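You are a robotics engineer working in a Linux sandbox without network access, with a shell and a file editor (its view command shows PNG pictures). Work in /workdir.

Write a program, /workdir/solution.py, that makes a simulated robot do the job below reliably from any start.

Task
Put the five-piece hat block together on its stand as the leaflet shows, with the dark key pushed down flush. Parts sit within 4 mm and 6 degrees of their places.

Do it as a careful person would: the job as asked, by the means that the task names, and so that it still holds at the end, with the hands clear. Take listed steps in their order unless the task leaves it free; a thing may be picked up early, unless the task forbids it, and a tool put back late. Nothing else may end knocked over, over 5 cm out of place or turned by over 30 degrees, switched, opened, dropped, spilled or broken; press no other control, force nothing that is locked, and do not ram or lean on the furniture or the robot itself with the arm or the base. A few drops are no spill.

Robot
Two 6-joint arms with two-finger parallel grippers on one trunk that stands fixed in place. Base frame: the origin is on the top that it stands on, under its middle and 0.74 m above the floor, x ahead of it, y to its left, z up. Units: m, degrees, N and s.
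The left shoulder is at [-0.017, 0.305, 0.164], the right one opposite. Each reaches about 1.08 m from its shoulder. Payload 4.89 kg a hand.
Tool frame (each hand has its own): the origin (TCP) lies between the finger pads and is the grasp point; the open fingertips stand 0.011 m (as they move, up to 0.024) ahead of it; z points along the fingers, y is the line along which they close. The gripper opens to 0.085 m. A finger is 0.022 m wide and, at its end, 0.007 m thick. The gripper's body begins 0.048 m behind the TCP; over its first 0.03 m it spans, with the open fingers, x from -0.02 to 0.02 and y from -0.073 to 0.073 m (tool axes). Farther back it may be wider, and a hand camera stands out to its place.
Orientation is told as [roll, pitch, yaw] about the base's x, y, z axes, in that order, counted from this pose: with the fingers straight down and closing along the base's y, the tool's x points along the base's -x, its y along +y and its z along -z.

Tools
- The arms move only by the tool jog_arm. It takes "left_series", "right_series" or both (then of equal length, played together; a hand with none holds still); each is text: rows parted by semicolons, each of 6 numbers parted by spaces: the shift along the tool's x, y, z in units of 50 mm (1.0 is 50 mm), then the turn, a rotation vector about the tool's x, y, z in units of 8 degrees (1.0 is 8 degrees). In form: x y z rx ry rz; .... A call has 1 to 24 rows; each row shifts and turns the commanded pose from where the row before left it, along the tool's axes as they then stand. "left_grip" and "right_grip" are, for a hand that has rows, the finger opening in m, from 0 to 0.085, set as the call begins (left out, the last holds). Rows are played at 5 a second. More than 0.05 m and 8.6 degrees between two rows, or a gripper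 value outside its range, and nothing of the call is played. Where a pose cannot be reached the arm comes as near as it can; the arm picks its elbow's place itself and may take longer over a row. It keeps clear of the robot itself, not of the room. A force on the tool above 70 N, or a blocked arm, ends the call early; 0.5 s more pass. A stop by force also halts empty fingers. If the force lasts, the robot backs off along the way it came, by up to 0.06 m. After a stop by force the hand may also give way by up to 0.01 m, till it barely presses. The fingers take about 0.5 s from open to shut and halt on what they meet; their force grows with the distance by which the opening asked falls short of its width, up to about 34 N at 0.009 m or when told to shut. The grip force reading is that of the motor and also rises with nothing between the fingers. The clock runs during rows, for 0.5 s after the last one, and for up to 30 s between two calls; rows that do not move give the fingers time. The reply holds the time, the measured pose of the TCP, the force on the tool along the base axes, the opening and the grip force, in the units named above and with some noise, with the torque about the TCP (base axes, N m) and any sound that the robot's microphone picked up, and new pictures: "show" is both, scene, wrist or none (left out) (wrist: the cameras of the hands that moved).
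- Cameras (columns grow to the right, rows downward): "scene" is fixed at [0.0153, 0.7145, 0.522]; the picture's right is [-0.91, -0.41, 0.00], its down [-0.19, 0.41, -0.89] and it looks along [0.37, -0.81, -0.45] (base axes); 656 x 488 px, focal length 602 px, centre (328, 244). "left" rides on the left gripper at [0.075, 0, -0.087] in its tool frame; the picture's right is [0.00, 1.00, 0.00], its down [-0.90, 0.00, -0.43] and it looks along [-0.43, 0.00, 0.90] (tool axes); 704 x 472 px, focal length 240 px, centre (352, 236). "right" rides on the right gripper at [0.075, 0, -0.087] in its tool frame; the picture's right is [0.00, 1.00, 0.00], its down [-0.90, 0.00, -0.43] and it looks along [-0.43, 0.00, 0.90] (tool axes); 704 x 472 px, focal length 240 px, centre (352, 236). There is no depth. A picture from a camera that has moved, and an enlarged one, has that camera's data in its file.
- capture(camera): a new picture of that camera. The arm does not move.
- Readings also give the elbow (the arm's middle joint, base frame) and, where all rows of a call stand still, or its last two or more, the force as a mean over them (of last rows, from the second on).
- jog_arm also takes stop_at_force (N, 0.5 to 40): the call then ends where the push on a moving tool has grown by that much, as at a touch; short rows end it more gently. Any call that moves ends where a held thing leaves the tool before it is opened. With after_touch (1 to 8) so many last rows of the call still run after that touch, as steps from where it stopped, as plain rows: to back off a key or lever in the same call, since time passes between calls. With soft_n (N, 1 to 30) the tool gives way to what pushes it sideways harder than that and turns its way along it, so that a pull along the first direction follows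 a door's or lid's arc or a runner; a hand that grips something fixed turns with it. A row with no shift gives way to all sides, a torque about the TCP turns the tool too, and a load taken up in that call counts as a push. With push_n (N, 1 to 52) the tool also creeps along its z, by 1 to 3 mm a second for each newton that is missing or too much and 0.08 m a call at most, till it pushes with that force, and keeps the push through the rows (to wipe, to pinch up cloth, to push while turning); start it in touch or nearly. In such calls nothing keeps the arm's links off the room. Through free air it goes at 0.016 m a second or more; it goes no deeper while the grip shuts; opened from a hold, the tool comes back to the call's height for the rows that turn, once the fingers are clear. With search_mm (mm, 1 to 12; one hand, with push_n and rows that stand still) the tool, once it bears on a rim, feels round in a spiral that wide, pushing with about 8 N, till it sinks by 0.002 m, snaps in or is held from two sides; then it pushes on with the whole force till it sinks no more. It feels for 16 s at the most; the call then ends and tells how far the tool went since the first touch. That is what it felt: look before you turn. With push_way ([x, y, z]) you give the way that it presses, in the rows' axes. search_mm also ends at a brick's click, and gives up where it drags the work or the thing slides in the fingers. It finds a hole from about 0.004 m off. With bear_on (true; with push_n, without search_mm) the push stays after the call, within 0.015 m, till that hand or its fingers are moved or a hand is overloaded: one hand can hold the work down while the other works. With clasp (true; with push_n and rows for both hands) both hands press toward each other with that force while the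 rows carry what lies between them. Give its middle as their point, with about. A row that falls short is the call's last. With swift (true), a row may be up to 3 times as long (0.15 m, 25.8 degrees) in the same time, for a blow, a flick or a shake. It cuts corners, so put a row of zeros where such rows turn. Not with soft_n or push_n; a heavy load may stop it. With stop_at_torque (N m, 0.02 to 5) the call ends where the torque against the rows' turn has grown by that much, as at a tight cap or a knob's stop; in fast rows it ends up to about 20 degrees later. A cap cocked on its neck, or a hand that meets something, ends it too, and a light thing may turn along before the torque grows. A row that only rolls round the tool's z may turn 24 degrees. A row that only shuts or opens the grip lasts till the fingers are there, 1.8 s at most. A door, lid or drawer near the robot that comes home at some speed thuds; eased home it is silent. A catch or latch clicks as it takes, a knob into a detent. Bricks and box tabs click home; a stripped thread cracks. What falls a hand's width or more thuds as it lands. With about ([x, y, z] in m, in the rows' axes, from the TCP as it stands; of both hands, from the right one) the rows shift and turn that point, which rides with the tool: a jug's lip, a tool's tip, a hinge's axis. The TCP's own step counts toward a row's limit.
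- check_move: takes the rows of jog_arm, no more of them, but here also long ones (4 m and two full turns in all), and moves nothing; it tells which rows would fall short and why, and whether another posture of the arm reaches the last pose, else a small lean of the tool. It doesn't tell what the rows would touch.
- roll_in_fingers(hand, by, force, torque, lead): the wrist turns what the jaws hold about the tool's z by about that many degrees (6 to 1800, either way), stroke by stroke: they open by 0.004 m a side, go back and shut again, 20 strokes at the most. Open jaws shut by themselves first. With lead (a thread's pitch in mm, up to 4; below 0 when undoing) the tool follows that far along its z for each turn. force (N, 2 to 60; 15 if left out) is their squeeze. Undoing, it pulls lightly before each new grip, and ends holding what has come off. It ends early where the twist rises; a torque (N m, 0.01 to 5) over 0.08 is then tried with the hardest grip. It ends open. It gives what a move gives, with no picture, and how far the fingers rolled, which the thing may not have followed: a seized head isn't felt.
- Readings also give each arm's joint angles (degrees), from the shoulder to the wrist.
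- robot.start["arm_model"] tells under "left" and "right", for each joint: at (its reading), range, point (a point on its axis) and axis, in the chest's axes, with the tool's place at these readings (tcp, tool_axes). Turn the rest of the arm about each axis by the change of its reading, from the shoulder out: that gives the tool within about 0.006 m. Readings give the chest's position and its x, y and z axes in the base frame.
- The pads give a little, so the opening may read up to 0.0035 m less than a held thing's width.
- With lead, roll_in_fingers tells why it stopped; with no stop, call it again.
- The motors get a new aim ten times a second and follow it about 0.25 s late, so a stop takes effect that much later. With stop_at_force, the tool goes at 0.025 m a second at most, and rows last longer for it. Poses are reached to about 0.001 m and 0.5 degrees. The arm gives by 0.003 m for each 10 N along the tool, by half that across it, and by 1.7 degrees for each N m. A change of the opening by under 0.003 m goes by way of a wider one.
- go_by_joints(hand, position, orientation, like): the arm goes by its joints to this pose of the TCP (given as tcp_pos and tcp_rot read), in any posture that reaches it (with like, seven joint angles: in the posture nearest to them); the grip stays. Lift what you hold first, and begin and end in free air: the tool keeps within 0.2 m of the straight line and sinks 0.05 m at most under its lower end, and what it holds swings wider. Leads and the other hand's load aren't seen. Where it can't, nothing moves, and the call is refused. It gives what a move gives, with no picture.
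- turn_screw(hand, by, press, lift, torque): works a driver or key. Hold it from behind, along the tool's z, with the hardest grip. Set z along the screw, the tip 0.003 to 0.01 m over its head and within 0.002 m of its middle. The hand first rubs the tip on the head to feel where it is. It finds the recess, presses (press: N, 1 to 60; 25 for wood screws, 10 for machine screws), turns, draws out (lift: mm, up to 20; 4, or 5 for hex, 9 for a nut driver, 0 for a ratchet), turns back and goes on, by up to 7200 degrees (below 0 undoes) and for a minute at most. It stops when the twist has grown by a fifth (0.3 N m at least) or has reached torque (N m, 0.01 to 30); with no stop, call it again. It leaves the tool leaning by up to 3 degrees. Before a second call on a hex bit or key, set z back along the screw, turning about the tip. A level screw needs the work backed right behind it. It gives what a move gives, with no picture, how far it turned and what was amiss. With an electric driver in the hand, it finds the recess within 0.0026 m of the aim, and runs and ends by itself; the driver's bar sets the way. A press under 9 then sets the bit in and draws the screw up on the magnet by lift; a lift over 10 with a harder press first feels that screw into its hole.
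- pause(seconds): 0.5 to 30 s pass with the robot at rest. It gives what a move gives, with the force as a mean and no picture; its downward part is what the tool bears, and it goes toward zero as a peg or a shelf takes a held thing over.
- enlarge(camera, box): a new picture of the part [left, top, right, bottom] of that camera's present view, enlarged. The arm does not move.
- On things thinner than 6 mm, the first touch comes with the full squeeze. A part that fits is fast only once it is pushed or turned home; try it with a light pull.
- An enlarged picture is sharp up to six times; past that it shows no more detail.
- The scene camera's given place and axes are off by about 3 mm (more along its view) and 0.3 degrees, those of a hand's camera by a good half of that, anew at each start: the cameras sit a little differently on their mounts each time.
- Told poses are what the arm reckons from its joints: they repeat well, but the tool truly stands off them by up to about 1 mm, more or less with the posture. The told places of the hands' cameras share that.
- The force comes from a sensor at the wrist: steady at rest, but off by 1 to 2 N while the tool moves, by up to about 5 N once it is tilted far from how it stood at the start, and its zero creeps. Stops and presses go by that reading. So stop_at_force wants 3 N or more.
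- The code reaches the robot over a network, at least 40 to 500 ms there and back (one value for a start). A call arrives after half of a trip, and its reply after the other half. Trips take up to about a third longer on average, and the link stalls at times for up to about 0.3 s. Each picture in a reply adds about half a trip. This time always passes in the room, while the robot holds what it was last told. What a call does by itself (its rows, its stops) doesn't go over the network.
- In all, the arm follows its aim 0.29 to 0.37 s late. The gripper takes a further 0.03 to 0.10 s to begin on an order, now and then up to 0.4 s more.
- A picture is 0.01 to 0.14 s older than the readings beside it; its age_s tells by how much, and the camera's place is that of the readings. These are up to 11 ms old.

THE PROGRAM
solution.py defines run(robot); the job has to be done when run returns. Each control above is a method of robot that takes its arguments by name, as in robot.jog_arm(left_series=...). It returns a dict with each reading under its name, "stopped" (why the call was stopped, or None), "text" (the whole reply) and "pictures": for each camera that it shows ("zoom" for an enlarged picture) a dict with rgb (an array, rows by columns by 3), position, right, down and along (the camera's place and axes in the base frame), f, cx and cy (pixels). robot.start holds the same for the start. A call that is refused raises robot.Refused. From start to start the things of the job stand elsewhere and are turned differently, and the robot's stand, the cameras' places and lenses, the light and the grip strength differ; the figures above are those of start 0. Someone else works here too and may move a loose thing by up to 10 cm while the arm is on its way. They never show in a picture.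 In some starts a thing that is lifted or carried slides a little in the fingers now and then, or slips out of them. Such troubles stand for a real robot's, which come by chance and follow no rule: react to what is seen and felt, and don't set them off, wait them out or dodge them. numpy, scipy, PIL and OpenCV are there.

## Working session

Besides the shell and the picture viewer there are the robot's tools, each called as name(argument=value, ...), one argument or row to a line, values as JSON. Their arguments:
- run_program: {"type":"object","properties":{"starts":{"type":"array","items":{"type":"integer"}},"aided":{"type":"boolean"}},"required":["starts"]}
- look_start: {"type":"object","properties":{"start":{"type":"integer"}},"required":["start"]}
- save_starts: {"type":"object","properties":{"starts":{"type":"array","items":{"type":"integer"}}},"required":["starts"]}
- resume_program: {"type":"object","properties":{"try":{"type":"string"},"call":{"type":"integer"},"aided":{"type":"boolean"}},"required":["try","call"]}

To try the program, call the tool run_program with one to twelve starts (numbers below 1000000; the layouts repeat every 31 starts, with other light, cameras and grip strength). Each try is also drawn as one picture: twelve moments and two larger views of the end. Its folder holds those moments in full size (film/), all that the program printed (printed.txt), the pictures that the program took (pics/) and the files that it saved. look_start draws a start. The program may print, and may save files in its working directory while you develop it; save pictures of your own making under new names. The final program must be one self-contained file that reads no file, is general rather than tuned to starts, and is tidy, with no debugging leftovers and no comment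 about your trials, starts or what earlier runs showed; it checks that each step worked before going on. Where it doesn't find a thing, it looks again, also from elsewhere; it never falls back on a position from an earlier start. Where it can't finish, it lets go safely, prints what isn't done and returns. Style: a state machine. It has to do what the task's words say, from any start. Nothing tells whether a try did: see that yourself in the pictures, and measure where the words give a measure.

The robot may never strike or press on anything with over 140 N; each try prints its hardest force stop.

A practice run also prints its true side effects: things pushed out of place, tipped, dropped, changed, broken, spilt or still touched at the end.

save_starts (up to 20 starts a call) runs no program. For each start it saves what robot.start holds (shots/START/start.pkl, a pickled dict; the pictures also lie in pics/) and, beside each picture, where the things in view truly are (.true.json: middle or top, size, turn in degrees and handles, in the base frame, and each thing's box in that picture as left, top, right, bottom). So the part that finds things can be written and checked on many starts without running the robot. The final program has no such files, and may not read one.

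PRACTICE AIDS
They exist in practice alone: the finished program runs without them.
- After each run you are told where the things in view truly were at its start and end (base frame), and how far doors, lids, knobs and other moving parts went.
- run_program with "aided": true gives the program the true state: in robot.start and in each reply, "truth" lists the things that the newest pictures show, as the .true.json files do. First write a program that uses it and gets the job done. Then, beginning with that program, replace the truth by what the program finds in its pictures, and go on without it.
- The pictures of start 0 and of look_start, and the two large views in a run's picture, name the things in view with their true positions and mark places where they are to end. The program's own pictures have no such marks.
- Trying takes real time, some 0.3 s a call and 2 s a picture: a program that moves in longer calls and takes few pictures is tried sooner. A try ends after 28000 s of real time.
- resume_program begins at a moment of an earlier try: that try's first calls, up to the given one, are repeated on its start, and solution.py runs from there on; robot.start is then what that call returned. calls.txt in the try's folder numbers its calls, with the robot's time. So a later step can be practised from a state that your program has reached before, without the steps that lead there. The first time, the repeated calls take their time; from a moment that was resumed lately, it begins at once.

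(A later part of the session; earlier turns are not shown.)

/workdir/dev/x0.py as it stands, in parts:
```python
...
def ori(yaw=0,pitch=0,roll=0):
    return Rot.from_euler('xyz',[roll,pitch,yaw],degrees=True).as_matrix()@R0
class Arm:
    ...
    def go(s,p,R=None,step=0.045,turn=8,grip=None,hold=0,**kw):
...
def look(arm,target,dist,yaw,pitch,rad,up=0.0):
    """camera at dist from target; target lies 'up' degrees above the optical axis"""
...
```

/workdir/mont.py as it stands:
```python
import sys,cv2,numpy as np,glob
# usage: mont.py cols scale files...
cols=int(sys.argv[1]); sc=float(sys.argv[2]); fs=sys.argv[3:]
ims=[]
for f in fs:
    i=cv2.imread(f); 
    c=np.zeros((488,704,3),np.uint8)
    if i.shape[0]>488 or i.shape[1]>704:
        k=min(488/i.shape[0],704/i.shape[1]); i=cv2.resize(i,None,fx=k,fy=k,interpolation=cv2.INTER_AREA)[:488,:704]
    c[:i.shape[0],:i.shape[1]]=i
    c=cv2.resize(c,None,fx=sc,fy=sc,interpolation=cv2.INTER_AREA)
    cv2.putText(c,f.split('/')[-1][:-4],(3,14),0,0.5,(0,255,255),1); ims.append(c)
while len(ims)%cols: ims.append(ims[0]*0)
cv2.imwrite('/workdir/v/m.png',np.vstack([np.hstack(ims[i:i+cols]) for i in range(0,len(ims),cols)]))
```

run_program(
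  starts=[27],
  aided=true,
)

```text
start 27: the program ran to its end; ended at 78 s after 43 calls; force stops 0; side effects: none; picture: runs/006_start27/film.png
truly, at the start (base frame, m): hat block stand middle [0.319, 0.059, 0.015], turned -83.0 degrees; oval block collar middle [0.35, 0.335, 0.02], turned -90.0 degrees; brass block peg middle [0.35, 0.335, 0.032], turned -90.0 degrees; long block piece middle [0.395, -0.398, 0.061], turned -1.0 degrees; short block piece middle [0.138, -0.105, 0.022], turned 68.0 degrees; long block piece middle [0.38, -0.14, 0.063], turned 90.0 degrees; short block piece middle [0.37, -0.24, 0.063], turned -36.0 degrees; dark block key middle [0.149, -0.29, 0.032], turned -95.0 degrees; block piece board middle [0.35, -0.235, 0.004], turned -90.0 degrees; hat block leaflet middle [0.609, 0.077, 0.133], turned -91.0 degrees; collar board middle [0.35, 0.335, 0.01], turned -90.0 degrees
truly, at the end (base frame, m): hat block stand middle [0.319, 0.059, 0.015], turned -83.0 degrees; oval block collar middle [0.35, 0.335, 0.02], turned -90.0 degrees; brass block peg middle [0.35, 0.335, 0.032], turned -90.0 degrees; long block piece middle [0.395, -0.398, 0.061], turned -1.0 degrees; short block piece middle [0.138, -0.105, 0.022], turned 68.0 degrees; long block piece middle [0.38, -0.14, 0.063], turned 90.0 degrees; short block piece middle [0.37, -0.24, 0.063], turned -36.0 degrees; dark block key middle [0.149, -0.29, 0.032], turned -95.0 degrees; collar board middle [0.35, 0.335, 0.01], turned -90.0 degrees; hat block leaflet middle [0.609, 0.077, 0.133], turned -91.0 degrees; block piece board middle [0.35, -0.235, 0.004], turned -90.0 degrees
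45 -0.3   0.35] err [6.6 4.4 7.7] [-0.3  0.1 -0.5] F [-0.4  0.5  0. ] w 0.0853 q [ -1.3 -13.2   0.  100.   86.7  90.3 -90.7]  
right go [ 0.5546 -0.398   0.166 ] err [-9.  16.4 32.9] [ -4.76  -4.3  -12.51] F [-1.1  0.   0.7] w 0.0853 q [ -10.4   21.     0.    84.8   70.5   92.1 -175.6]  
right go [ 0.5  -0.4   0.35] err [-19.4  45.7  27.9] [ -4.94  -4.48 -12.79] F [-0.3 -0.1 -0.2] w 0.0853 q [ -6.6 -13.5   0.   98.6  89.6  94.9 -83.9]  
right go [ 0.395  -0.5576  0.166 ] err [-39.5  54.6  32.3] [ -4.87  -4.38 -12.76] F [ 0.  -0.7  0.3] w 0.0853 q [ -65.1  -22.3    0.   129.7   79.9   65.8 -150.1]  
right go [ 0.5  -0.4   0.35] err [-19.   46.   27.7] [ -5.01  -4.39 -12.58] F [-0.3 -0.2  0. ] w 0.0853 q [ -6.5 -13.3   0.   98.5  89.6  95.    6. ]  
left go [0.4  0.3  0.35] err [0.  0.  0.6] [-0.1 -0.3 -0. ] F [ 0.7 -0.1 -0.1] w 0.0853 q [ -2.4 -21.7   0.  106.8  85.4  89.9  -2.4]  
left go [0.425 0.335 0.183] err [0.6 0.  0.5] [0. 0. 0.] F [-0.3 -0.4  0.2] w 0.0853 q [ -7.8 -15.3   0.  127.6 112.3  90.   -7.8]  
left go [0.35   0.4413 0.1149] err [0.  0.  0.2] [-0.3   0.16 -0.02] F [ 1.4 -2.2 -1. ] w 0.0853 q [ -52.8  -15.4    0.   138.1   93.2   69.7 -148.1]  
left go [0.35   0.3977 0.1052] err [0.2 0.2 0.1] [-0.2   0.16  0.08] F [ 0.7 -1.9 -1.1] w 0.0853 q [ -47.4  -17.8    0.   141.8   96.4   67.1 -142.9]  
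left go [0.35   0.3533 0.1149] err [-0.1  0.5  1. ] [-0.2   0.16  0.08] F [ 1.3 -1.9 -1.7] w 0.0853 q [ -40.8  -21.8    0.   143.    96.3   64.2 -136.5]  
left go [0.45   0.4413 0.1149] err [0.  0.4 0.5] [0.1  0.08 0.24] F [ 0.5 -2.3 -1.5] w 0.0853 q [ -40.9   -0.9    0.   127.5  102.2   64.3 -136.2]  
left go [0.35 0.2  0.3 ] err [-0.1 -1.1  0.5] [ 0.21 -0.21  0.2 ] F [ 0.2 -0.2 -0.3] w 0.0853 q [ 16.  -21.    0.  113.7  92.8  90.3 -28.8]  
left go [0.394 0.059 0.193] err [0.7 0.  0.3] [ 0.  -0.1  0.1] F [0.1 0.1 0. ] w 0.0853 q [ 31.4   1.7   0.  111.3 113.1  90.1  31.5]  
left go [0.394 0.059 0.143] err [ 1.  -0.1  0.6] [ 0.  -0.1  0.1] F [-0.4  0.1  0.2] w 0.0853 q [ 31.4   5.1   0.  115.9 121.1  90.   31.5]  
left go [0.319  0.1914 0.1396] err [ 0.4 -0.6  1.2] [-0.    0.08  0.24] F [ 0.8 -2.4 -1.5] w 0.0853 q [ -10.   -28.9    0.   147.1  111.3   55.6 -101.9]  
left go [0.319  0.0939 0.1175] err [1.3 0.2 0.4] [ 0.3  -0.1   0.03] F [ 0.3 -0.9 -0.6] w 0.0853 q [ 24.3  -8.3   0.  136.7 134.7  76.6 -65. ]  
left go [0.209  0.1513 0.1249] err [-0.1 -0.8  0.1] [0.1  0.16 0.19] F [ 0.9 -2.6 -1.1] w 0.0853 q [ -1.1 -51.2   0.  156.8 104.9  55.1 -91. ]
```

```bash
cd /workdir; d=$(ls -d runs/* | tail -1); python3 mont.py 3 0.92 $(ls $d/pics/*.png | grep -v 000_ | head -9)
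```

```text
(no output)
```

View /workdir/v/m.png

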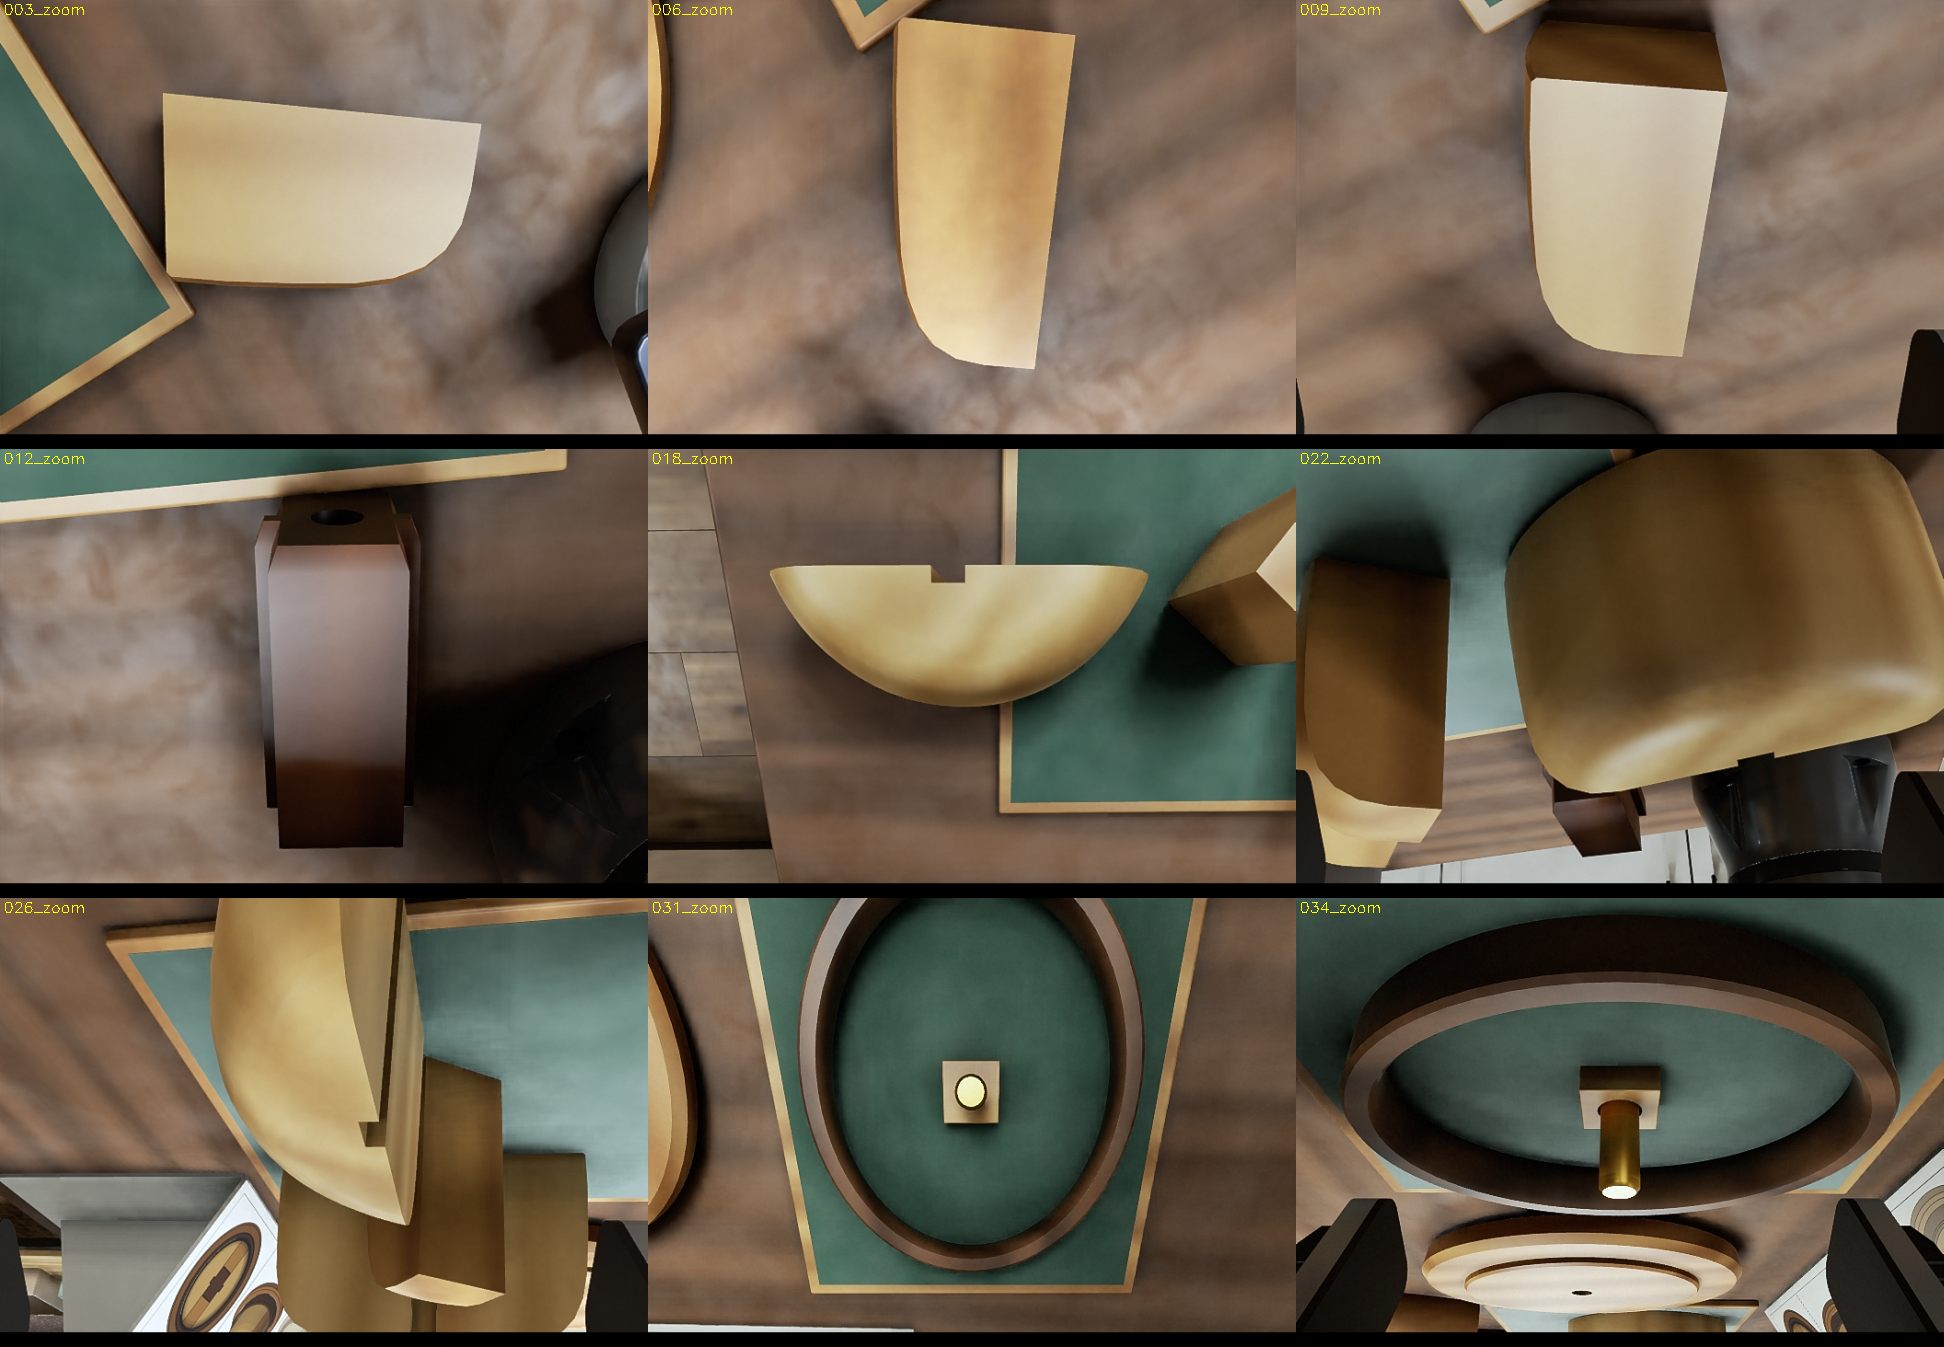

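```bash
cd /workdir; d=$(ls -d runs/* | tail -1); python3 mont.py 3 0.92 $(ls $d/pics/*.png | grep -v 000_ | tail -n +10); head -12 $d/printed.txt
```

```text
right go [ 0.3  -0.25  0.35] err [-0.2  0.5 -0.4] [0.2 0.  0. ] F [ 0.   0.  -0.1] w 0.0853 q [  8.1 -31.9   0.  112.1  80.2  89.8   8.1]  
right go [ 0.1755 -0.04    0.223 ] err [-0.4  0.1 -0.3] [ 0.17 -0.1   0.1 ] F [-0.1 -0.3  0.4] w 0.0853 q [ 53.4 -14.    0.  120.6 106.8  89.9  -6.7]  
right go [ 0.073  -0.0675  0.223 ] err [ 0.1  0.2 -0.2] [ 0.09 -0.05  0.2 ] F [ 0.   0.4 -0.1] w 0.0853 q [ 65.6 -21.2   0.  125.3 104.2  90.  -84.6]  
right go [ 0.2118 -0.1476  0.2016] err [-0.5 -0.4 -0.4] [-0.05 -0.09  0.1 ] F [0.  0.4 0.2] w 0.0853 q [  28.   -27.6    0.   131.2   98.2   81.7 -122.5]  
right go [ 0.3  -0.25  0.35] err [-0.5 -0.2  0. ] [ 0.39 -0.07 -0.1 ] F [-0.4  0.2 -0.2] w 0.0853 q [   7.9  -32.1    0.   112.2   80.1   89.7 -162.1]  
right go [ 0.2201 -0.2962  0.2499] err [6.8 5.7 7.7] [-0.1   0.01 -0.7 ] F [0.1 0.5 0.2] w 0.0853 q [  -1.3  -49.5    0.   130.7   81.1   90.1 -175.6]  
right go [ 0.3  -0.25  0.35] err [7.6 6.2 7.7] [-0.3 -0.1 -0.7] F [ 0.1  0.5 -0.6] w 0.0853 q [  9.5 -30.1   0.  110.1  80.1  90.3 -79.8]  
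right go [ 0.45 -0.3   0.35] err [7.1 4.  8.2] [-0.2  0.2 -0.9] F [-0.6  0.3  0.4] w 0.0853 q [ -1.3 -13.1   0.   99.8  86.5  90.2  -0.4]  
right go [ 0.47  -0.398  0.273] err [5.6 3.  8.8] [-0.2  0.1 -0.8] F [-0.4  0.   0.2] w 0.0853 q [-15.2 -12.7   0.  110.7  98.   90.2 -14.4]  
right go [ 0.45 -0.3   0.35] err [6.6 4.4 7.7] [-0.3  0.1 -0.5] F [-0.4  0.5  0. ] w 0.0853 q [ -1.3 -13.2   0.  100.   86.7  90.3 -90.7]  
right go [ 0.5546 -0.398   0.166 ] err [-9.  16.4 32.9] [ -4.76  -4.3  -12.51] F [-1.1  0.   0.7] w 0.0853 q [ -10.4   21.     0.    84.8   70.5   92.1 -175.6]  
right go [ 0.5  -0.4   0.35] err [-19.4  45.7  27.9] [ -4.94  -4.48 -12.79] F [-0.3 -0.1 -0.2] w 0.0853 q [ -6.6 -13.5   0.   98.6  89.6  94.9 -83.9]  
```

View /workdir/v/m.png

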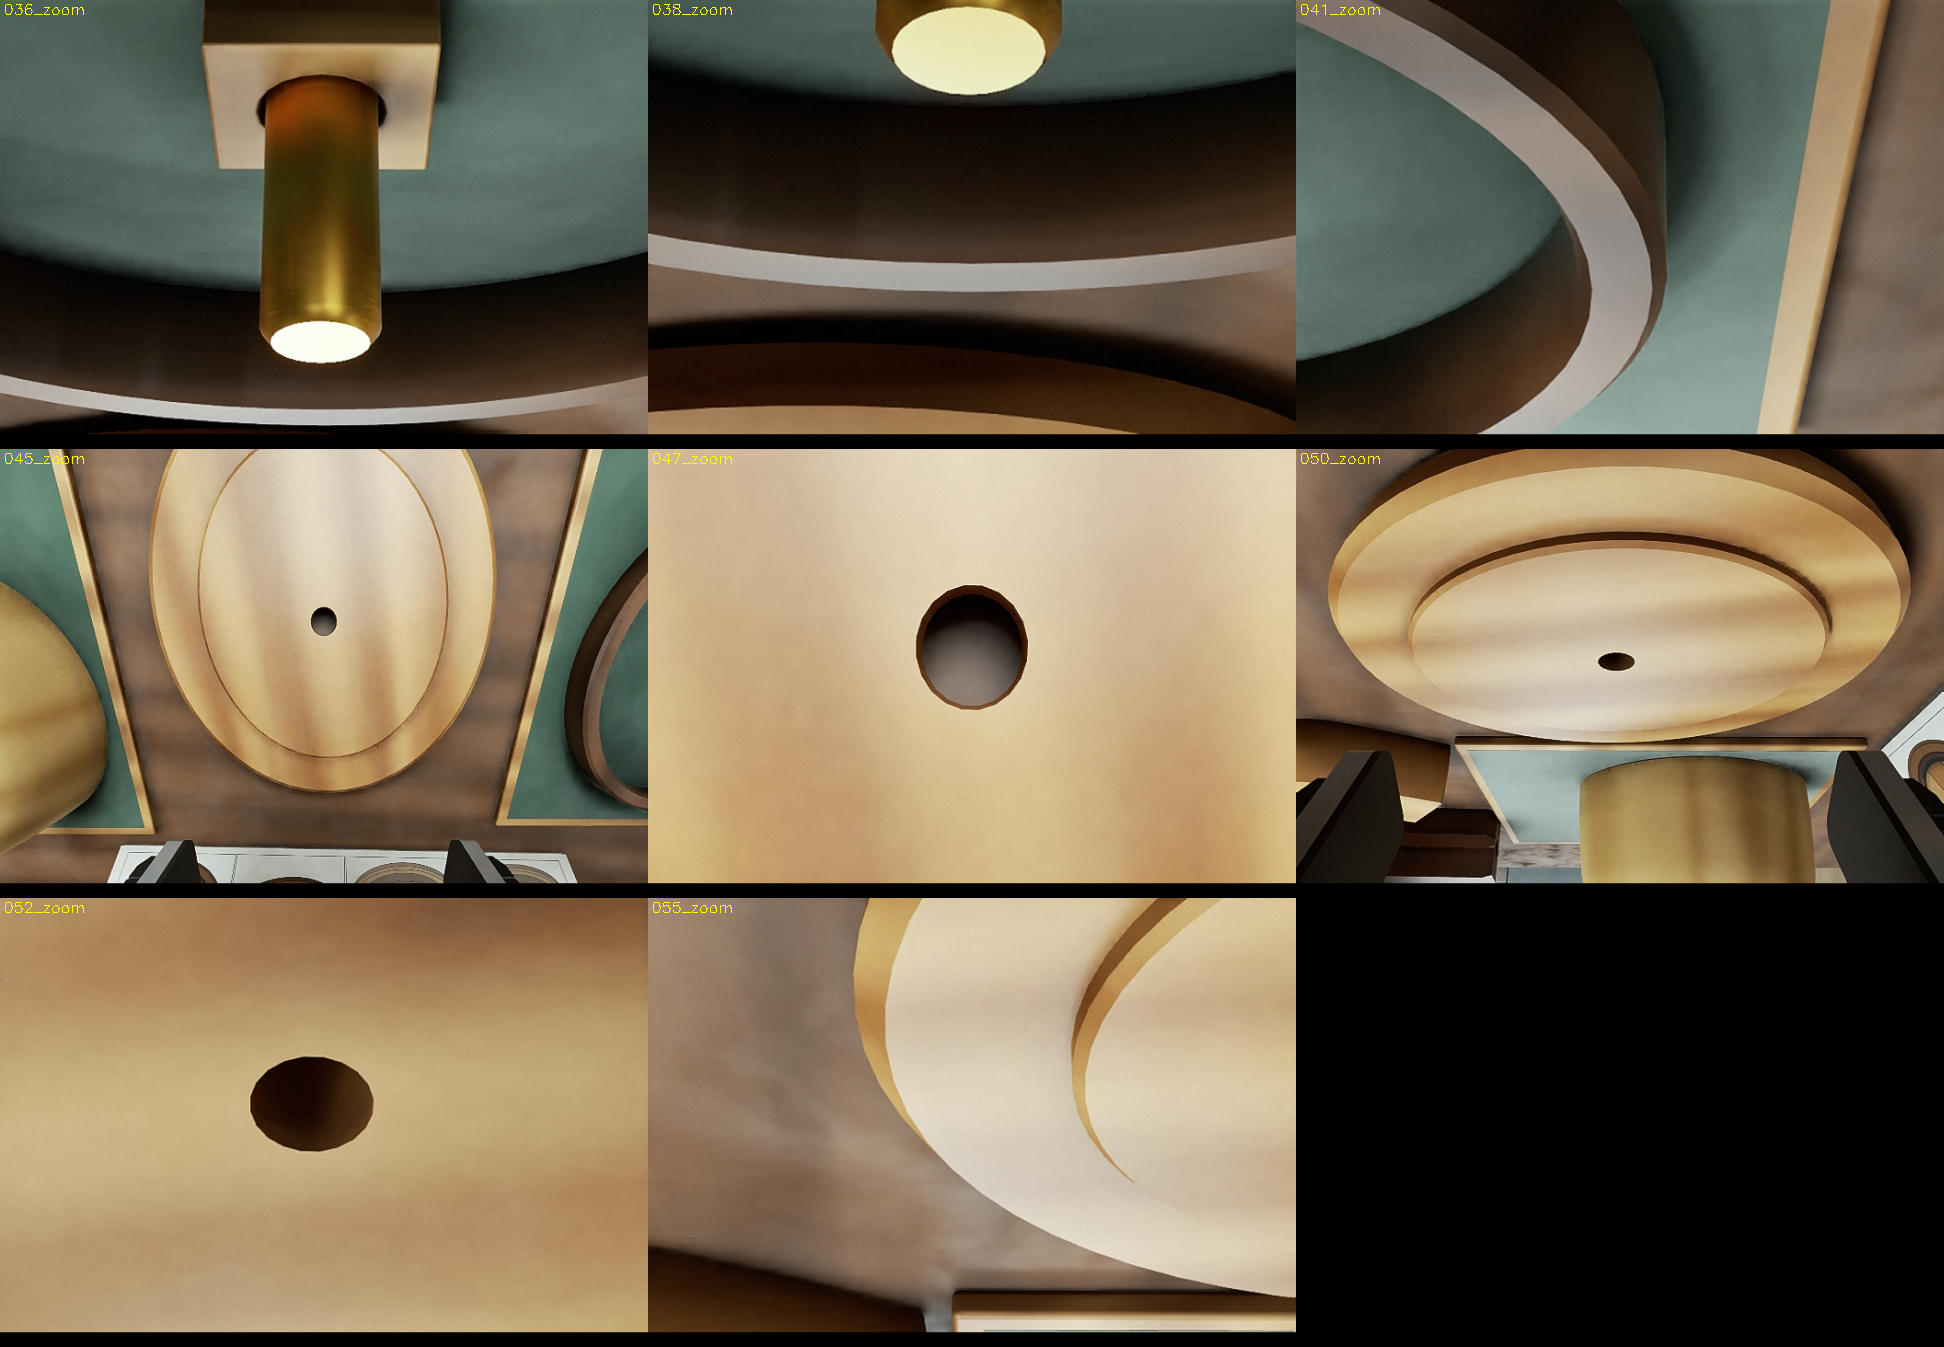

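```bash
cd /workdir; cat > tools.py <<'E'
import json,cv2,numpy as np
def load(f):
    f=f.replace('.png','').replace('.json','')
    d=json.load(open(f+'.json')); d={k:(np.array(v) if isinstance(v,list) else v) for k,v in d.items()}
    d['rgb']=cv2.imread(f+'.png')[:,:,::-1].copy(); return d
def proj(c,P):
    Q=np.asarray(P)-c['position']; z=Q@c['along']
    return np.stack([c['cx']+c['f']*(Q@c['right'])/z,c['cy']+c['f']*(Q@c['down'])/z],-1)
def back(c,uv,z):
    uv=np.asarray(uv,float); d=c['along']+((uv[...,0:1]-c['cx'])*c['right']+(uv[...,1:2]-c['cy'])*c['down'])/c['f']
    return c['position']+d*((z-c['position'][2])/d[...,2:3])
def rect(c,o,ex,ey,w,h,res):
    g=np.stack(np.meshgrid((np.arange(w)-w/2)*res,(np.arange(h)-h/2)*res),-1)
    P=np.array(o)+g[...,0:1]*np.array(ex)+g[...,1:2]*np.array(ey)
    uv=proj(c,P).astype(np.float32)-0.5
    return cv2.remap(c['rgb'],uv[...,0],uv[...,1],cv2.INTER_LINEAR)
E
python3 -c "
from tools import *
for n in ['003','006','009']:
    c=load(f'runs/006_start27/pics/{n}_zoom')
    g=c['rgb'].astype(float)
    m=((g[...,1]>150)&(g[...,0]>180)).astype(np.uint8) if n!='006' else ((g[...,0]>160)&(g[...,0]-g[...,2]>55)|(g[...,1]>190)).astype(np.uint8)
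    m=cv2.morphologyEx(m,cv2.MORPH_OPEN,np.ones((3,3)))
    cs,_=cv2.findContours(m,cv2.RETR_EXTERNAL,cv2.CHAIN_APPROX_NONE); k=max(cs,key=cv2.contourArea)
    p=cv2.approxPolyDP(k,0.9,True)[:,0]+0.5
    P=back(c,p,0.0435)[:,:2]
    r=cv2.minAreaRect((P*1000).astype(np.float32)); print(n,r)
    a=np.radians(r[2]); R=np.array([[np.cos(a),np.sin(a)],[-np.sin(a),np.cos(a)]])
    Q=(P*1000-r[0])@R.T; Q-=Q.min(0); print(Q.round(1).tolist())
"

```

```text
003 ((137.2957763671875, -109.8896255493164), (57.94956970214844, 109.04554748535156), 55.541717529296875)
[[0.0, 0.1], [56.5, 0.0], [57.9, 2.0], [57.7, 21.7], [57.9, 22.1], [57.1, 32.8], [57.4, 33.2], [56.6, 42.5], [56.9, 42.9], [56.5, 43.9], [56.8, 44.3], [54.6, 71.3], [51.9, 84.7], [47.9, 93.9], [46.0, 97.1], [39.8, 103.4], [31.4, 107.4], [20.8, 108.9], [6.8, 108.7], [1.6, 109.0], [0.2, 108.8], [0.0, 108.1], [0.3, 91.5], [0.0, 88.3], [0.3, 81.6]]
006 ((140.0766143798828, -105.38591003417969), (58.15003204345703, 109.01131439208984), 55.46336364746094)
[[56.6, 0.0], [58.0, 1.3], [57.9, 6.0], [58.2, 6.3], [57.8, 16.1], [58.1, 16.4], [56.7, 49.1], [56.4, 49.3], [54.6, 72.1], [51.6, 85.9], [46.9, 96.3], [40.4, 103.2], [31.7, 107.4], [20.2, 109.0], [0.3, 108.8], [0.0, 10.3], [0.3, 0.0]]
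009 ((141.06961059570312, -106.20628356933594), (57.70136260986328, 108.31481170654297), 55.45823287963867)
[[56.4, 0.1], [57.5, 1.1], [57.7, 3.5], [57.5, 25.0], [57.2, 25.3], [56.5, 44.3], [56.2, 44.6], [56.0, 51.2], [55.7, 51.6], [54.3, 70.3], [51.4, 84.5], [47.2, 94.0], [44.0, 98.2], [40.6, 102.0], [32.3, 106.3], [21.4, 108.2], [0.0, 108.3], [0.0, 0.0]]
```

```bash
cd /workdir; cat > meas.py <<'E'
from tools import *
from scipy.optimize import least_squares
from scipy.spatial.transform import Rotation as Rot
from scipy.ndimage import map_coordinates
def adj(c,m):
    c=dict(c); A=np.stack([c['right'],c['down'],c['along']],1)
    c['position']=c['position']+A@m[:3]*1e-3; A=A@Rot.from_rotvec(np.radians(m[3:])).as_matrix()
    c['right'],c['down'],c['along']=A.T; return c
def search(c,uv,n,R):
    if 'lg' not in c: c['lg']=cv2.GaussianBlur(np.log(c['rgb'].astype(np.float32)+12),(0,0),0.8)
    s=np.arange(-R-1,R+1.01,0.5); t=np.stack([-n[:,1],n[:,0]],1)
    pr=0
    for k in(-1.5,0,1.5):
        g=(uv+k*t)[:,None]+s[None,:,None]*n[:,None]-0.5
        pr=pr+cv2.remap(c['lg'],g[...,0].astype(np.float32),g[...,1].astype(np.float32),cv2.INTER_LINEAR,borderMode=cv2.BORDER_REPLICATE)/3
    pr=np.exp(pr)
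    g=np.linalg.norm(pr[:,2:]-pr[:,:-2],axis=2)/np.sqrt(pr[:,1:-1].mean(2)); s=s[1:-1]
    pk=np.zeros_like(g); pk[:,1:-1]=g[:,1:-1]*(g[:,1:-1]>=g[:,2:])*(g[:,1:-1]>g[:,:-2])
    w=np.minimum(pk,1.0)*np.exp(-0.5*(s/(R*0.6))**2); k=w.argmax(1).clip(1,len(s)-2); i=np.arange(len(k))
    a,b,cc=g[i,k-1],g[i,k],g[i,k+1]; off=0.25*(a-cc)/np.minimum(a-2*b+cc,-1e-6)
    ok=(pk[i,k]>0.25)&(uv[:,0]>R)&(uv[:,0]<c['rgb'].shape[1]-R)&(uv[:,1]>R)&(uv[:,1]<c['rgb'].shape[0]-R)
    return s[k]+off.clip(-.5,.5),ok
def fit(cams,model,x0,names,Rs=(8,5,3,2,2),sig=None,out='v/m.png',cols=3):
    x=np.r_[np.array(x0,float),np.zeros(6)]; k=len(x0)
    for R in Rs:
        obs=[]
        for c in cams:
            search(c,np.ones((1,2)),np.array([[1.,0]]),2)
            cc=adj(c,x[k:]); P,T,V=model(x[:k],cc['position'])
            uv=proj(cc,P); t=proj(cc,P+T*1e-4)-uv; t/=np.linalg.norm(t,axis=1)[:,None]+1e-12; n=np.stack([-t[:,1],t[:,0]],1)
            d,ok=search(c,uv,n,R); obs.append((uv+d[:,None]*n,n,ok&V))
        def res(y):
            r=[]
            for c,(q,n,ok) in zip(cams,obs):
                cc=adj(c,y[k:]); P,T,V=model(y[:k],cc['position']); r.append(((proj(cc,P)-q)*n).sum(1)[ok])
            r.append(y[k:]/np.array([.6,.6,.6,.06,.06,.06])*0.3); r.append((y[:k]-np.array(x0))*0.02)
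            return np.concatenate(r)
        s=least_squares(res,x,loss='cauchy',f_scale=R/4,diff_step=None); x=s.x
    print('rms',np.median(abs(s.fun)),len(s.fun)); print({n:round(float(v),2) for n,v in zip(names,x)},x[k:].round(2))
    ims=[]
    for c in cams:
        cc=adj(c,x[k:]); P,T,V=model(x[:k],cc['position']); im=c['rgb'][:,:,::-1].copy()
        for u in proj(cc,P)[V]:
            if abs(u).max()<2000: cv2.circle(im,(int((u[0]-.5)*8),int((u[1]-.5)*8)),6,(255,255,0),-1,cv2.LINE_AA,3)
        ims.append(cv2.resize(im,(704,472)))
    while len(ims)%cols: ims.append(ims[0]*0)
    cv2.imwrite(out,np.vstack([np.hstack(ims[i:i+cols]) for i in range(0,len(ims),cols)]))
    return x
def ell(cx,cy,yaw,a,b,z,n=120):
    t=np.linspace(0,2*np.pi,n,endpoint=False); R=Rot.from_euler('z',yaw,degrees=True).as_matrix()
    P=np.stack([a*np.cos(t),b*np.sin(t),0*t+z],1)@R.T+[cx,cy,0]; T=np.stack([-a*np.sin(t),b*np.cos(t),0*t],1)@R.T
    T/=np.linalg.norm(T,axis=1)[:,None]; return P/1000,T,np.cross(T,[0,0,1])
E
cat > m1.py <<'E'
from meas import *
D='runs/006_start27/pics/'
names='cx cy yaw a0 b0 z0 ch z1 a2 b2 z2 c2 r'.split()
def stand(x,c):
    cx,cy,yaw,a0,b0,z0,ch,z1,a2,b2,z2,c2,r=x; o=[]
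    for a,b,z,front in[(a0,b0,z0,0),(a0-ch,b0-ch,z1,0),(a2,b2,z2,0),(a2-c2,b2-c2,30,0),(r,r,30,0),(a2,b2,z1,1)]:
        P,T,N=ell(cx,cy,yaw,a,b,z,120 if a>20 else 30); d=c-P; d/=np.linalg.norm(d,axis=1)[:,None]
        V=((N*d).sum(1)>0.2) if front else ((N*d).sum(1)>-0.4)|(z>=z1 and a!=a2)
        o.append((P,T,V))
    return [np.concatenate(k) for k in zip(*o)]
fit([load(D+n+'_zoom') for n in['045','047','050','052','055']],stand,[319,59,7,128,114,18,4,22,94,80,28,2,9],names,Rs=(14,10,6,4,3,2,2))
E
python3 m1.py
```

```text
rms 0.12023286014000402 929
{'cx': 320.28, 'cy': 59.99, 'yaw': 7.46, 'a0': 127.8, 'b0': 113.77, 'z0': 18.1, 'ch': 5.0, 'z1': 24.1, 'a2': 93.87, 'b2': 79.86, 'z2': 28.12, 'c2': 2.04, 'r': 8.49} [ 0.35  1.53  1.87  0.13  0.07 -0.02]
```

View /workdir/v/m.png

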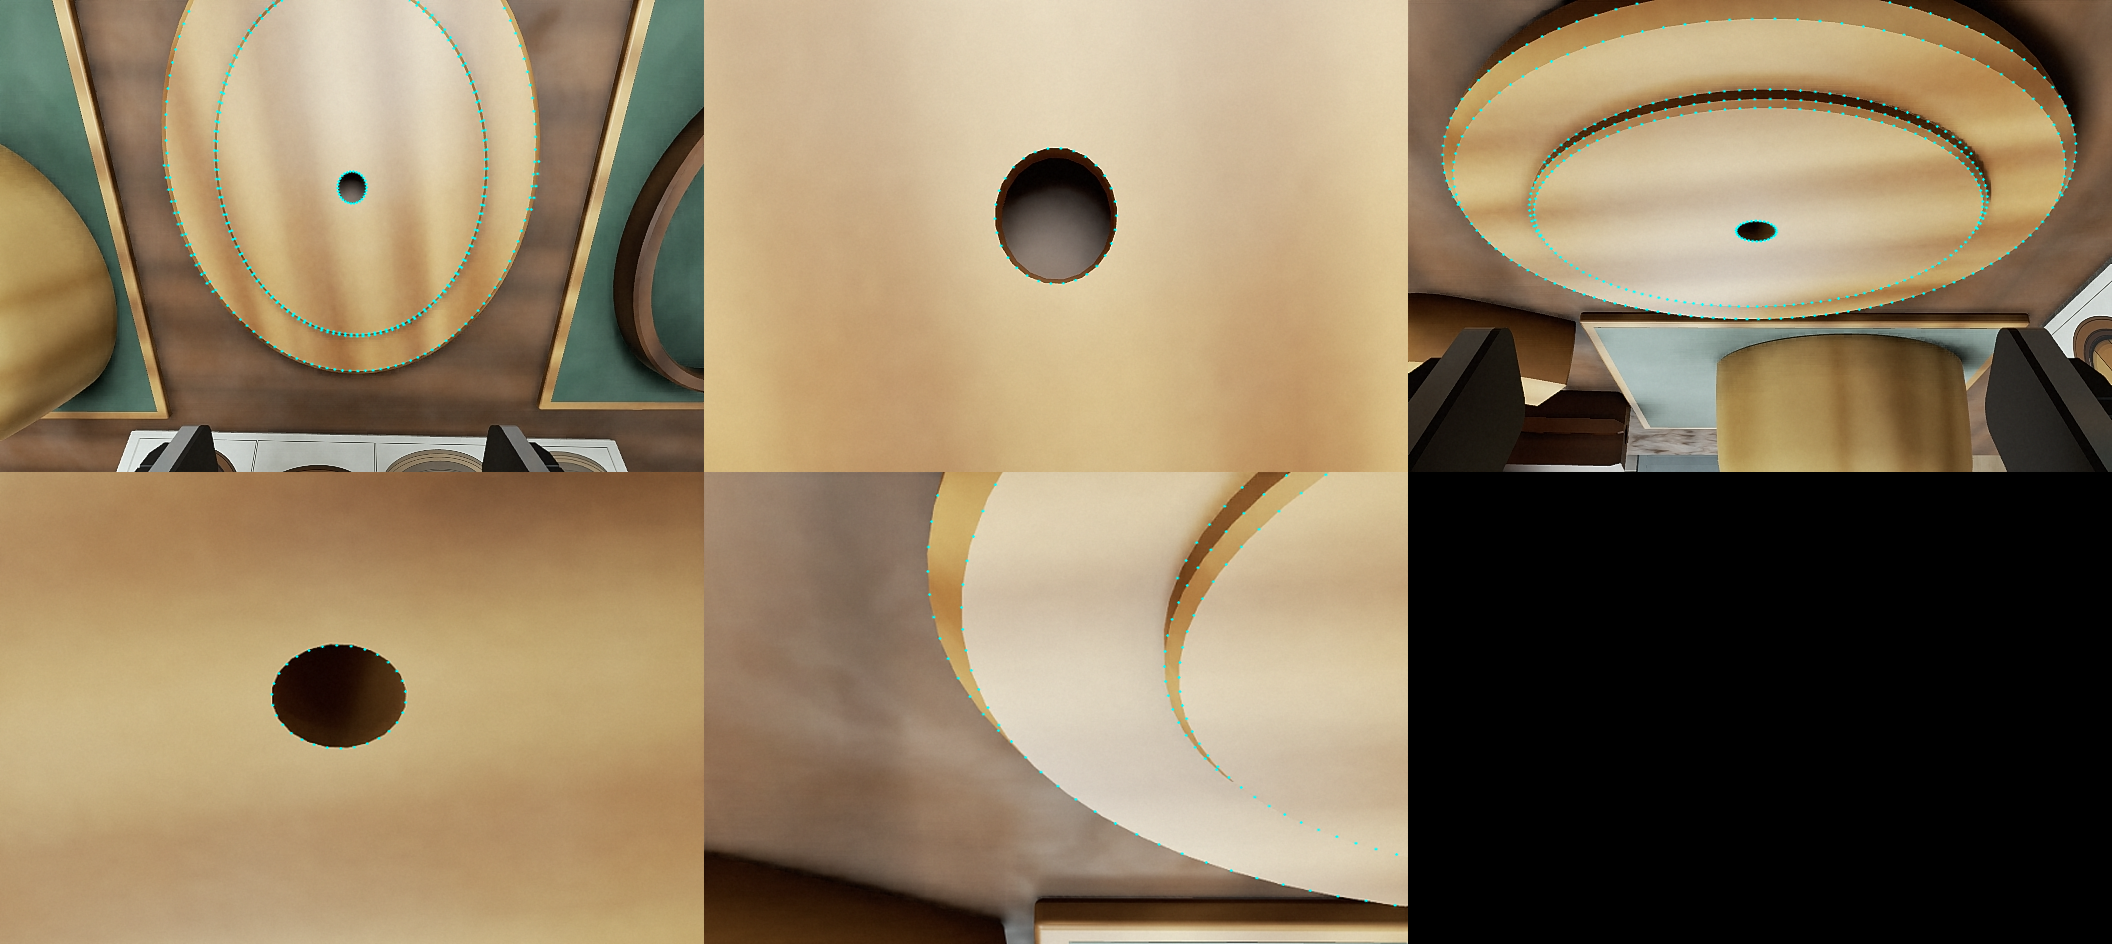

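```bash
cd /workdir; cat > m2.py <<'E'
from meas import *
D='runs/006_start27/pics/'
names='cx cy yaw ao bo zo at bt ai bi ab bb zb pr pz'.split()
def col(x,c):
    cx,cy,yaw,ao,bo,zo,at,bt,ai,bi,ab,bb,zb,pr,pz=x; o=[]
    for a,b,z,front in[(ao,bo,zo,0),(at,bt,32,0),(ai,bi,32,0),(ab,bb,zb,-1),(ao,bo,8,1),(pr,pr,pz,0)]:
        P,T,N=ell(cx,cy,yaw,a,b,z,120 if a>20 else 30); d=c-P; d/=np.linalg.norm(d,axis=1)[:,None]
        V=((N*d).sum(1)*front>0.2) if front else ((N*d).sum(1)>-0.4)|(z>=32)
        o.append((P,T,V))
    return [np.concatenate(k) for k in zip(*o)]
fit([load(D+n+'_zoom') for n in['031','034','036','038','041']],col,[351,336,0,107,93,30,105,91,97,83,96,82,8,6.5,56],names,Rs=(14,10,6,4,3,2,2))
E
python3 m2.py
```

```text
rms 0.17363005679495797 1132
{'cx': 351.23, 'cy': 335.83, 'yaw': -0.2, 'ao': 106.89, 'bo': 92.87, 'zo': 30.0, 'at': 104.9, 'bt': 90.89, 'ai': 96.89, 'bi': 82.88, 'ab': 95.64, 'bb': 81.49, 'zb': 8.37, 'pr': 6.48, 'pz': 55.88} [0.56 1.31 2.27 0.1  0.01 0.03]
```

View /workdir/v/m.png

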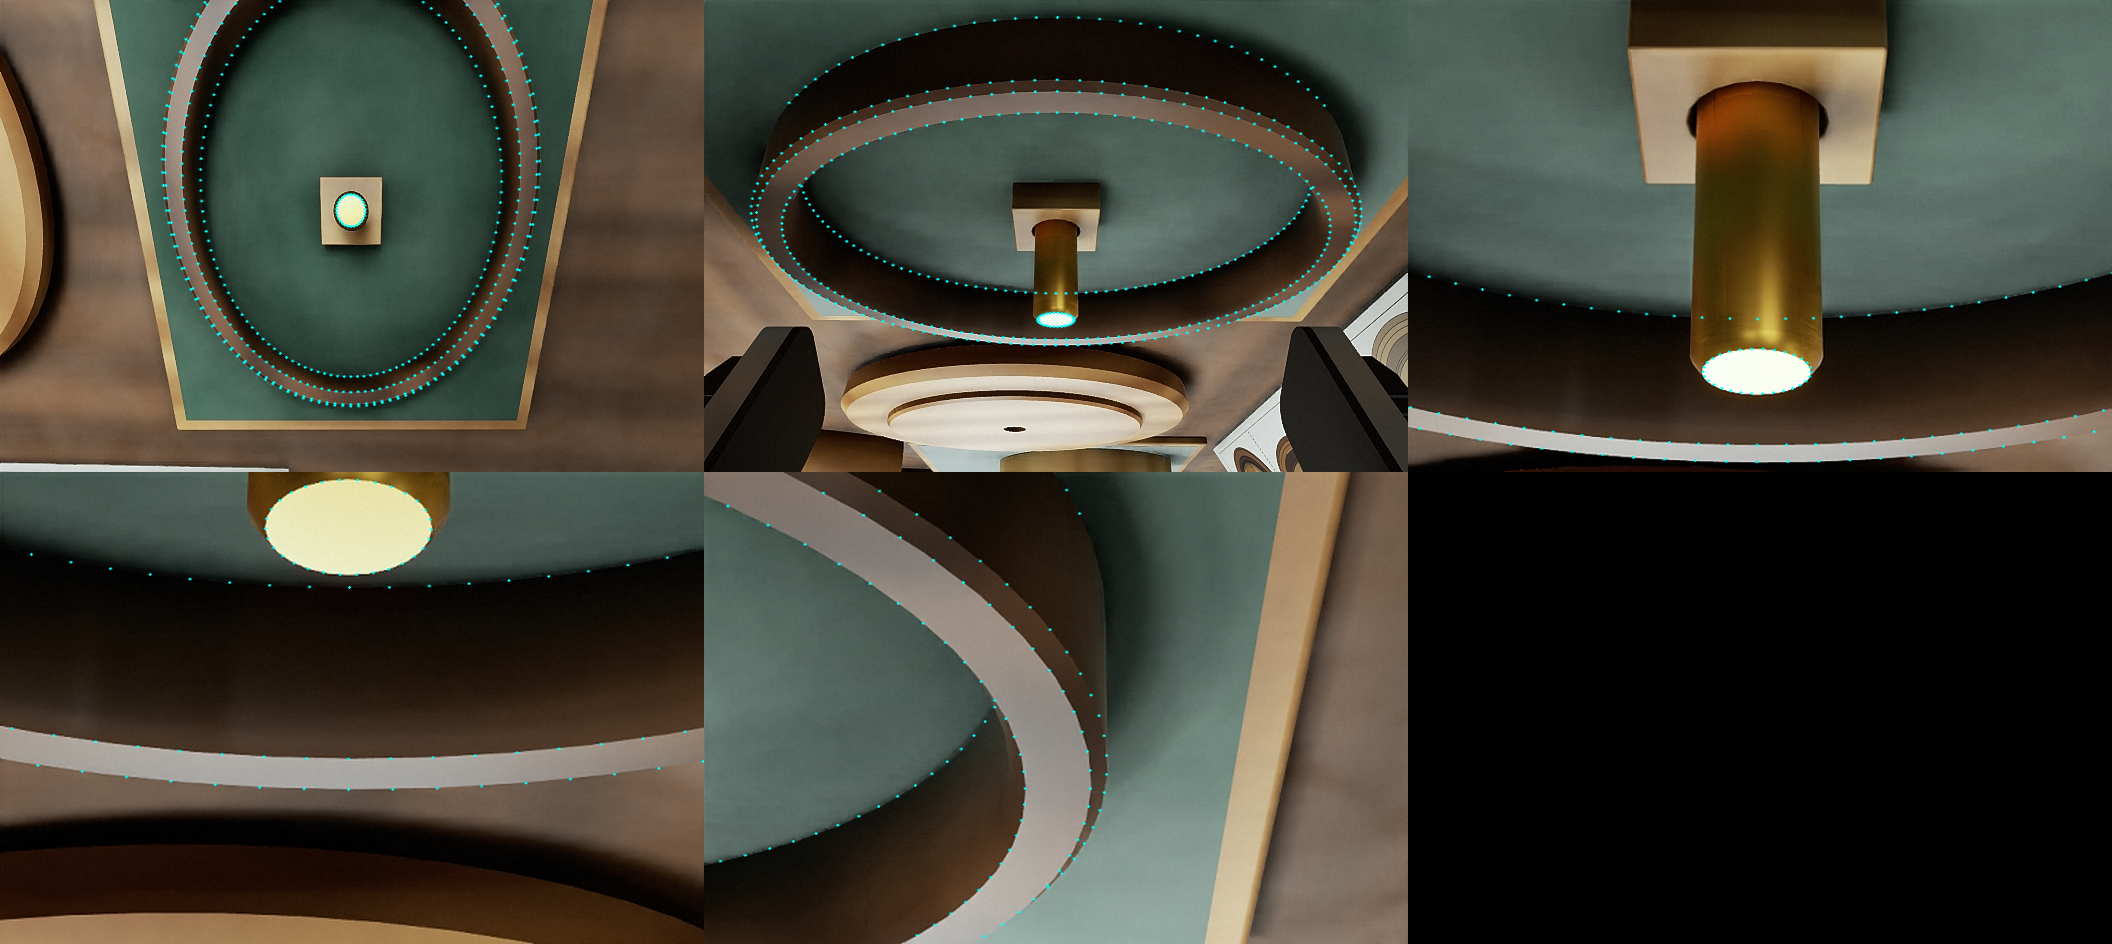

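```bash
cd /workdir; cat > dev/kin0.py <<'E'
class Kin:
    A2,A3,D4,D5,D6=0.425,0.392,0.134,0.100,0.2424
    def __init__(s,hand):
        s.M=np.diag([1.,-1 if hand=='left' else 1,1,1]); s.B=np.array([0.06,-0.42,0.164])
    def fk(s,q):
        q1,q2,q3,q4,q5,q6=np.radians(q); e=np.array([np.cos(q1),np.sin(q1),0]); n=np.array([-e[1],e[0],0]); z=np.array([0,0,1.])
        f=q2+q3-q4; u=np.cos(f)*e-np.sin(f)*z; d=-np.sin(f)*e-np.cos(f)*z
        W=s.B+s.A2*(np.sin(q2)*e+np.cos(q2)*z)+s.A3*(np.sin(q2+q3)*e+np.cos(q2+q3)*z)+s.D4*n+s.D5*u
        tz=np.sin(q5)*d+np.cos(q5)*n; tx=-u*np.cos(q6)-np.cross(tz,u)*np.sin(q6)
        T=np.eye(4); T[:3]=np.stack([tx,np.cross(tz,tx),tz,W+s.D6*tz],1); return s.M@T@s.M
    def ik(s,T):
        T=s.M@T@s.M; tz=T[:3,2]; W=T[:3,3]-s.D6*tz-s.B; r=np.hypot(*W[:2])
        q1=np.arctan2(W[1],W[0])-np.arcsin(s.D4/r); e=np.array([np.cos(q1),np.sin(q1),0]); n=np.array([-e[1],e[0],0]); z=np.array([0,0,1.])
        q5=np.arccos(tz@n); f=np.arctan2(-tz@e,-tz[2]); u=np.cos(f)*e-np.sin(f)*z; V=W-s.D5*u; a,h=V@e,V[2]
        q3=np.arccos((a*a+h*h-s.A2**2-s.A3**2)/(2*s.A2*s.A3)); q2=np.arctan2(a,h)-np.arctan2(s.A3*np.sin(q3),s.A2+s.A3*np.cos(q3))
        q6=np.arctan2(-np.cross(tz,u)@T[:3,0],-u@T[:3,0]); return np.degrees([q1,q2,q3,q2+q3-f,q5,q6])
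def TT(p,R):
    T=np.eye(4); T[:3,:3]=R; T[:3,3]=p; return T
E
cat dev/x0.py dev/kin0.py > /tmp/k.py; cat >> /tmp/k.py <<'E'
for h,p,R,q in [('right',[0.2118,-0.1476,0.2016],ori(150,-10),[28.,-27.6,131.2,98.2,81.7,-122.5]),('left',[0.35,0.4413,0.1149],ori(-90,-35),[-52.8,-15.4,138.1,93.2,69.7,-148.1]),('left',[0.35,0.3,0.35],ori(0,25),[-2.1,-13,98.1,60.5,90.8,-1.8])]:
    k=Kin(h); print(k.ik(TT(p,R)).round(1),q,k.fk(q)[:3,3].round(4),p)
E
python3 /tmp/k.py
cat dev/x0.py dev/kin0.py > solution.py; cat >> solution.py <<'E'
def zoom(robot,hand,P,rad):
    c=robot.capture(camera=hand)['pictures'][hand]; Q=np.array(P)-c['position']; z=Q@c['along']
    u=c['cx']+c['f']*(Q@c['right'])/z; v=c['cy']+c['f']*(Q@c['down'])/z; h=c['f']*rad/z
    robot.enlarge(camera=hand,box=[int(max(0,u-1.4*h)),int(max(0,v-h)),int(u+1.4*h),int(v+h)])
def run(robot):
    L,Rr=Arm(robot,'left'),Arm(robot,'right')
    Rr.go([0.4,-0.25,0.35],ori(0))
    P=[0.346,-0.416,0.03]
    look(Rr,P,0.3,0,0,0.11,25.5)
    Rr.go([0.4,-0.4,0.3],ori(90))
    look(Rr,P,0.3,90,-30,0.09,0)
    Rr.go([0.4,-0.4,0.3],ori(0))
    Rr.go([0.4,-0.25,0.3],ori(-90))
    look(Rr,P,0.3,-90,-15,0.09,0)
    Rr.go([0.35,-0.1,0.3],ori(0))
    Rr.go([0.3,-0.05,0.3],ori(120))
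    K=[0.106,-0.02,0.09]
    look(Rr,K,0.22,150,0,0.06,25.5)
    look(Rr,[0.106,-0.02,0.055],0.27,195,-30,0.07,0)
    look(Rr,[0.106,-0.02,0.055],0.27,150,-35,0.07,0)
    Rr.go([0.3,-0.05,0.3],ori(170)); robot.capture(camera='right')
    Rr.go([0.3,-0.15,0.3],ori(170,-30)); robot.capture(camera='right')
    Rr.go([0.35,-0.15,0.25],ori(90,0))
    Rr.go([0.35,-0.12,0.22],ori(0,0))
    L.go([0.35,0.25,0.3],ori(-90))
    L.go([0.35,0.13,0.22],ori(-90,-60),hold=2)
    G=[0.35,-0.12,0.28]
    zoom(robot,'left',G,0.11)
    Rr.go([0.35,-0.12,0.22],ori(-90,0),hold=2)
    for g in(0.085,0.06,0.04,0.016,0.0):
        Rr.go([0.35,-0.12,0.22],ori(-90,0),grip=g,hold=5)
        zoom(robot,'left',G,0.10); robot.capture(camera='right')
E
```

```text
[  27.9  -27.6  131.    98.1   81.5 -122.5] [28.0, -27.6, 131.2, 98.2, 81.7, -122.5] [ 0.2112 -0.1482  0.2003] [0.2118, -0.1476, 0.2016]
[ -52.8  -15.6  138.2   93.4   69.7 -148.1] [-52.8, -15.4, 138.1, 93.2, 69.7, -148.1] [0.3499 0.4411 0.1149] [0.35, 0.4413, 0.1149]
[ -2.1 -12.7  97.8  60.1  90.9  -1.9] [-2.1, -13, 98.1, 60.5, 90.8, -1.8] [0.3496 0.2999 0.3496] [0.35, 0.3, 0.35]
```

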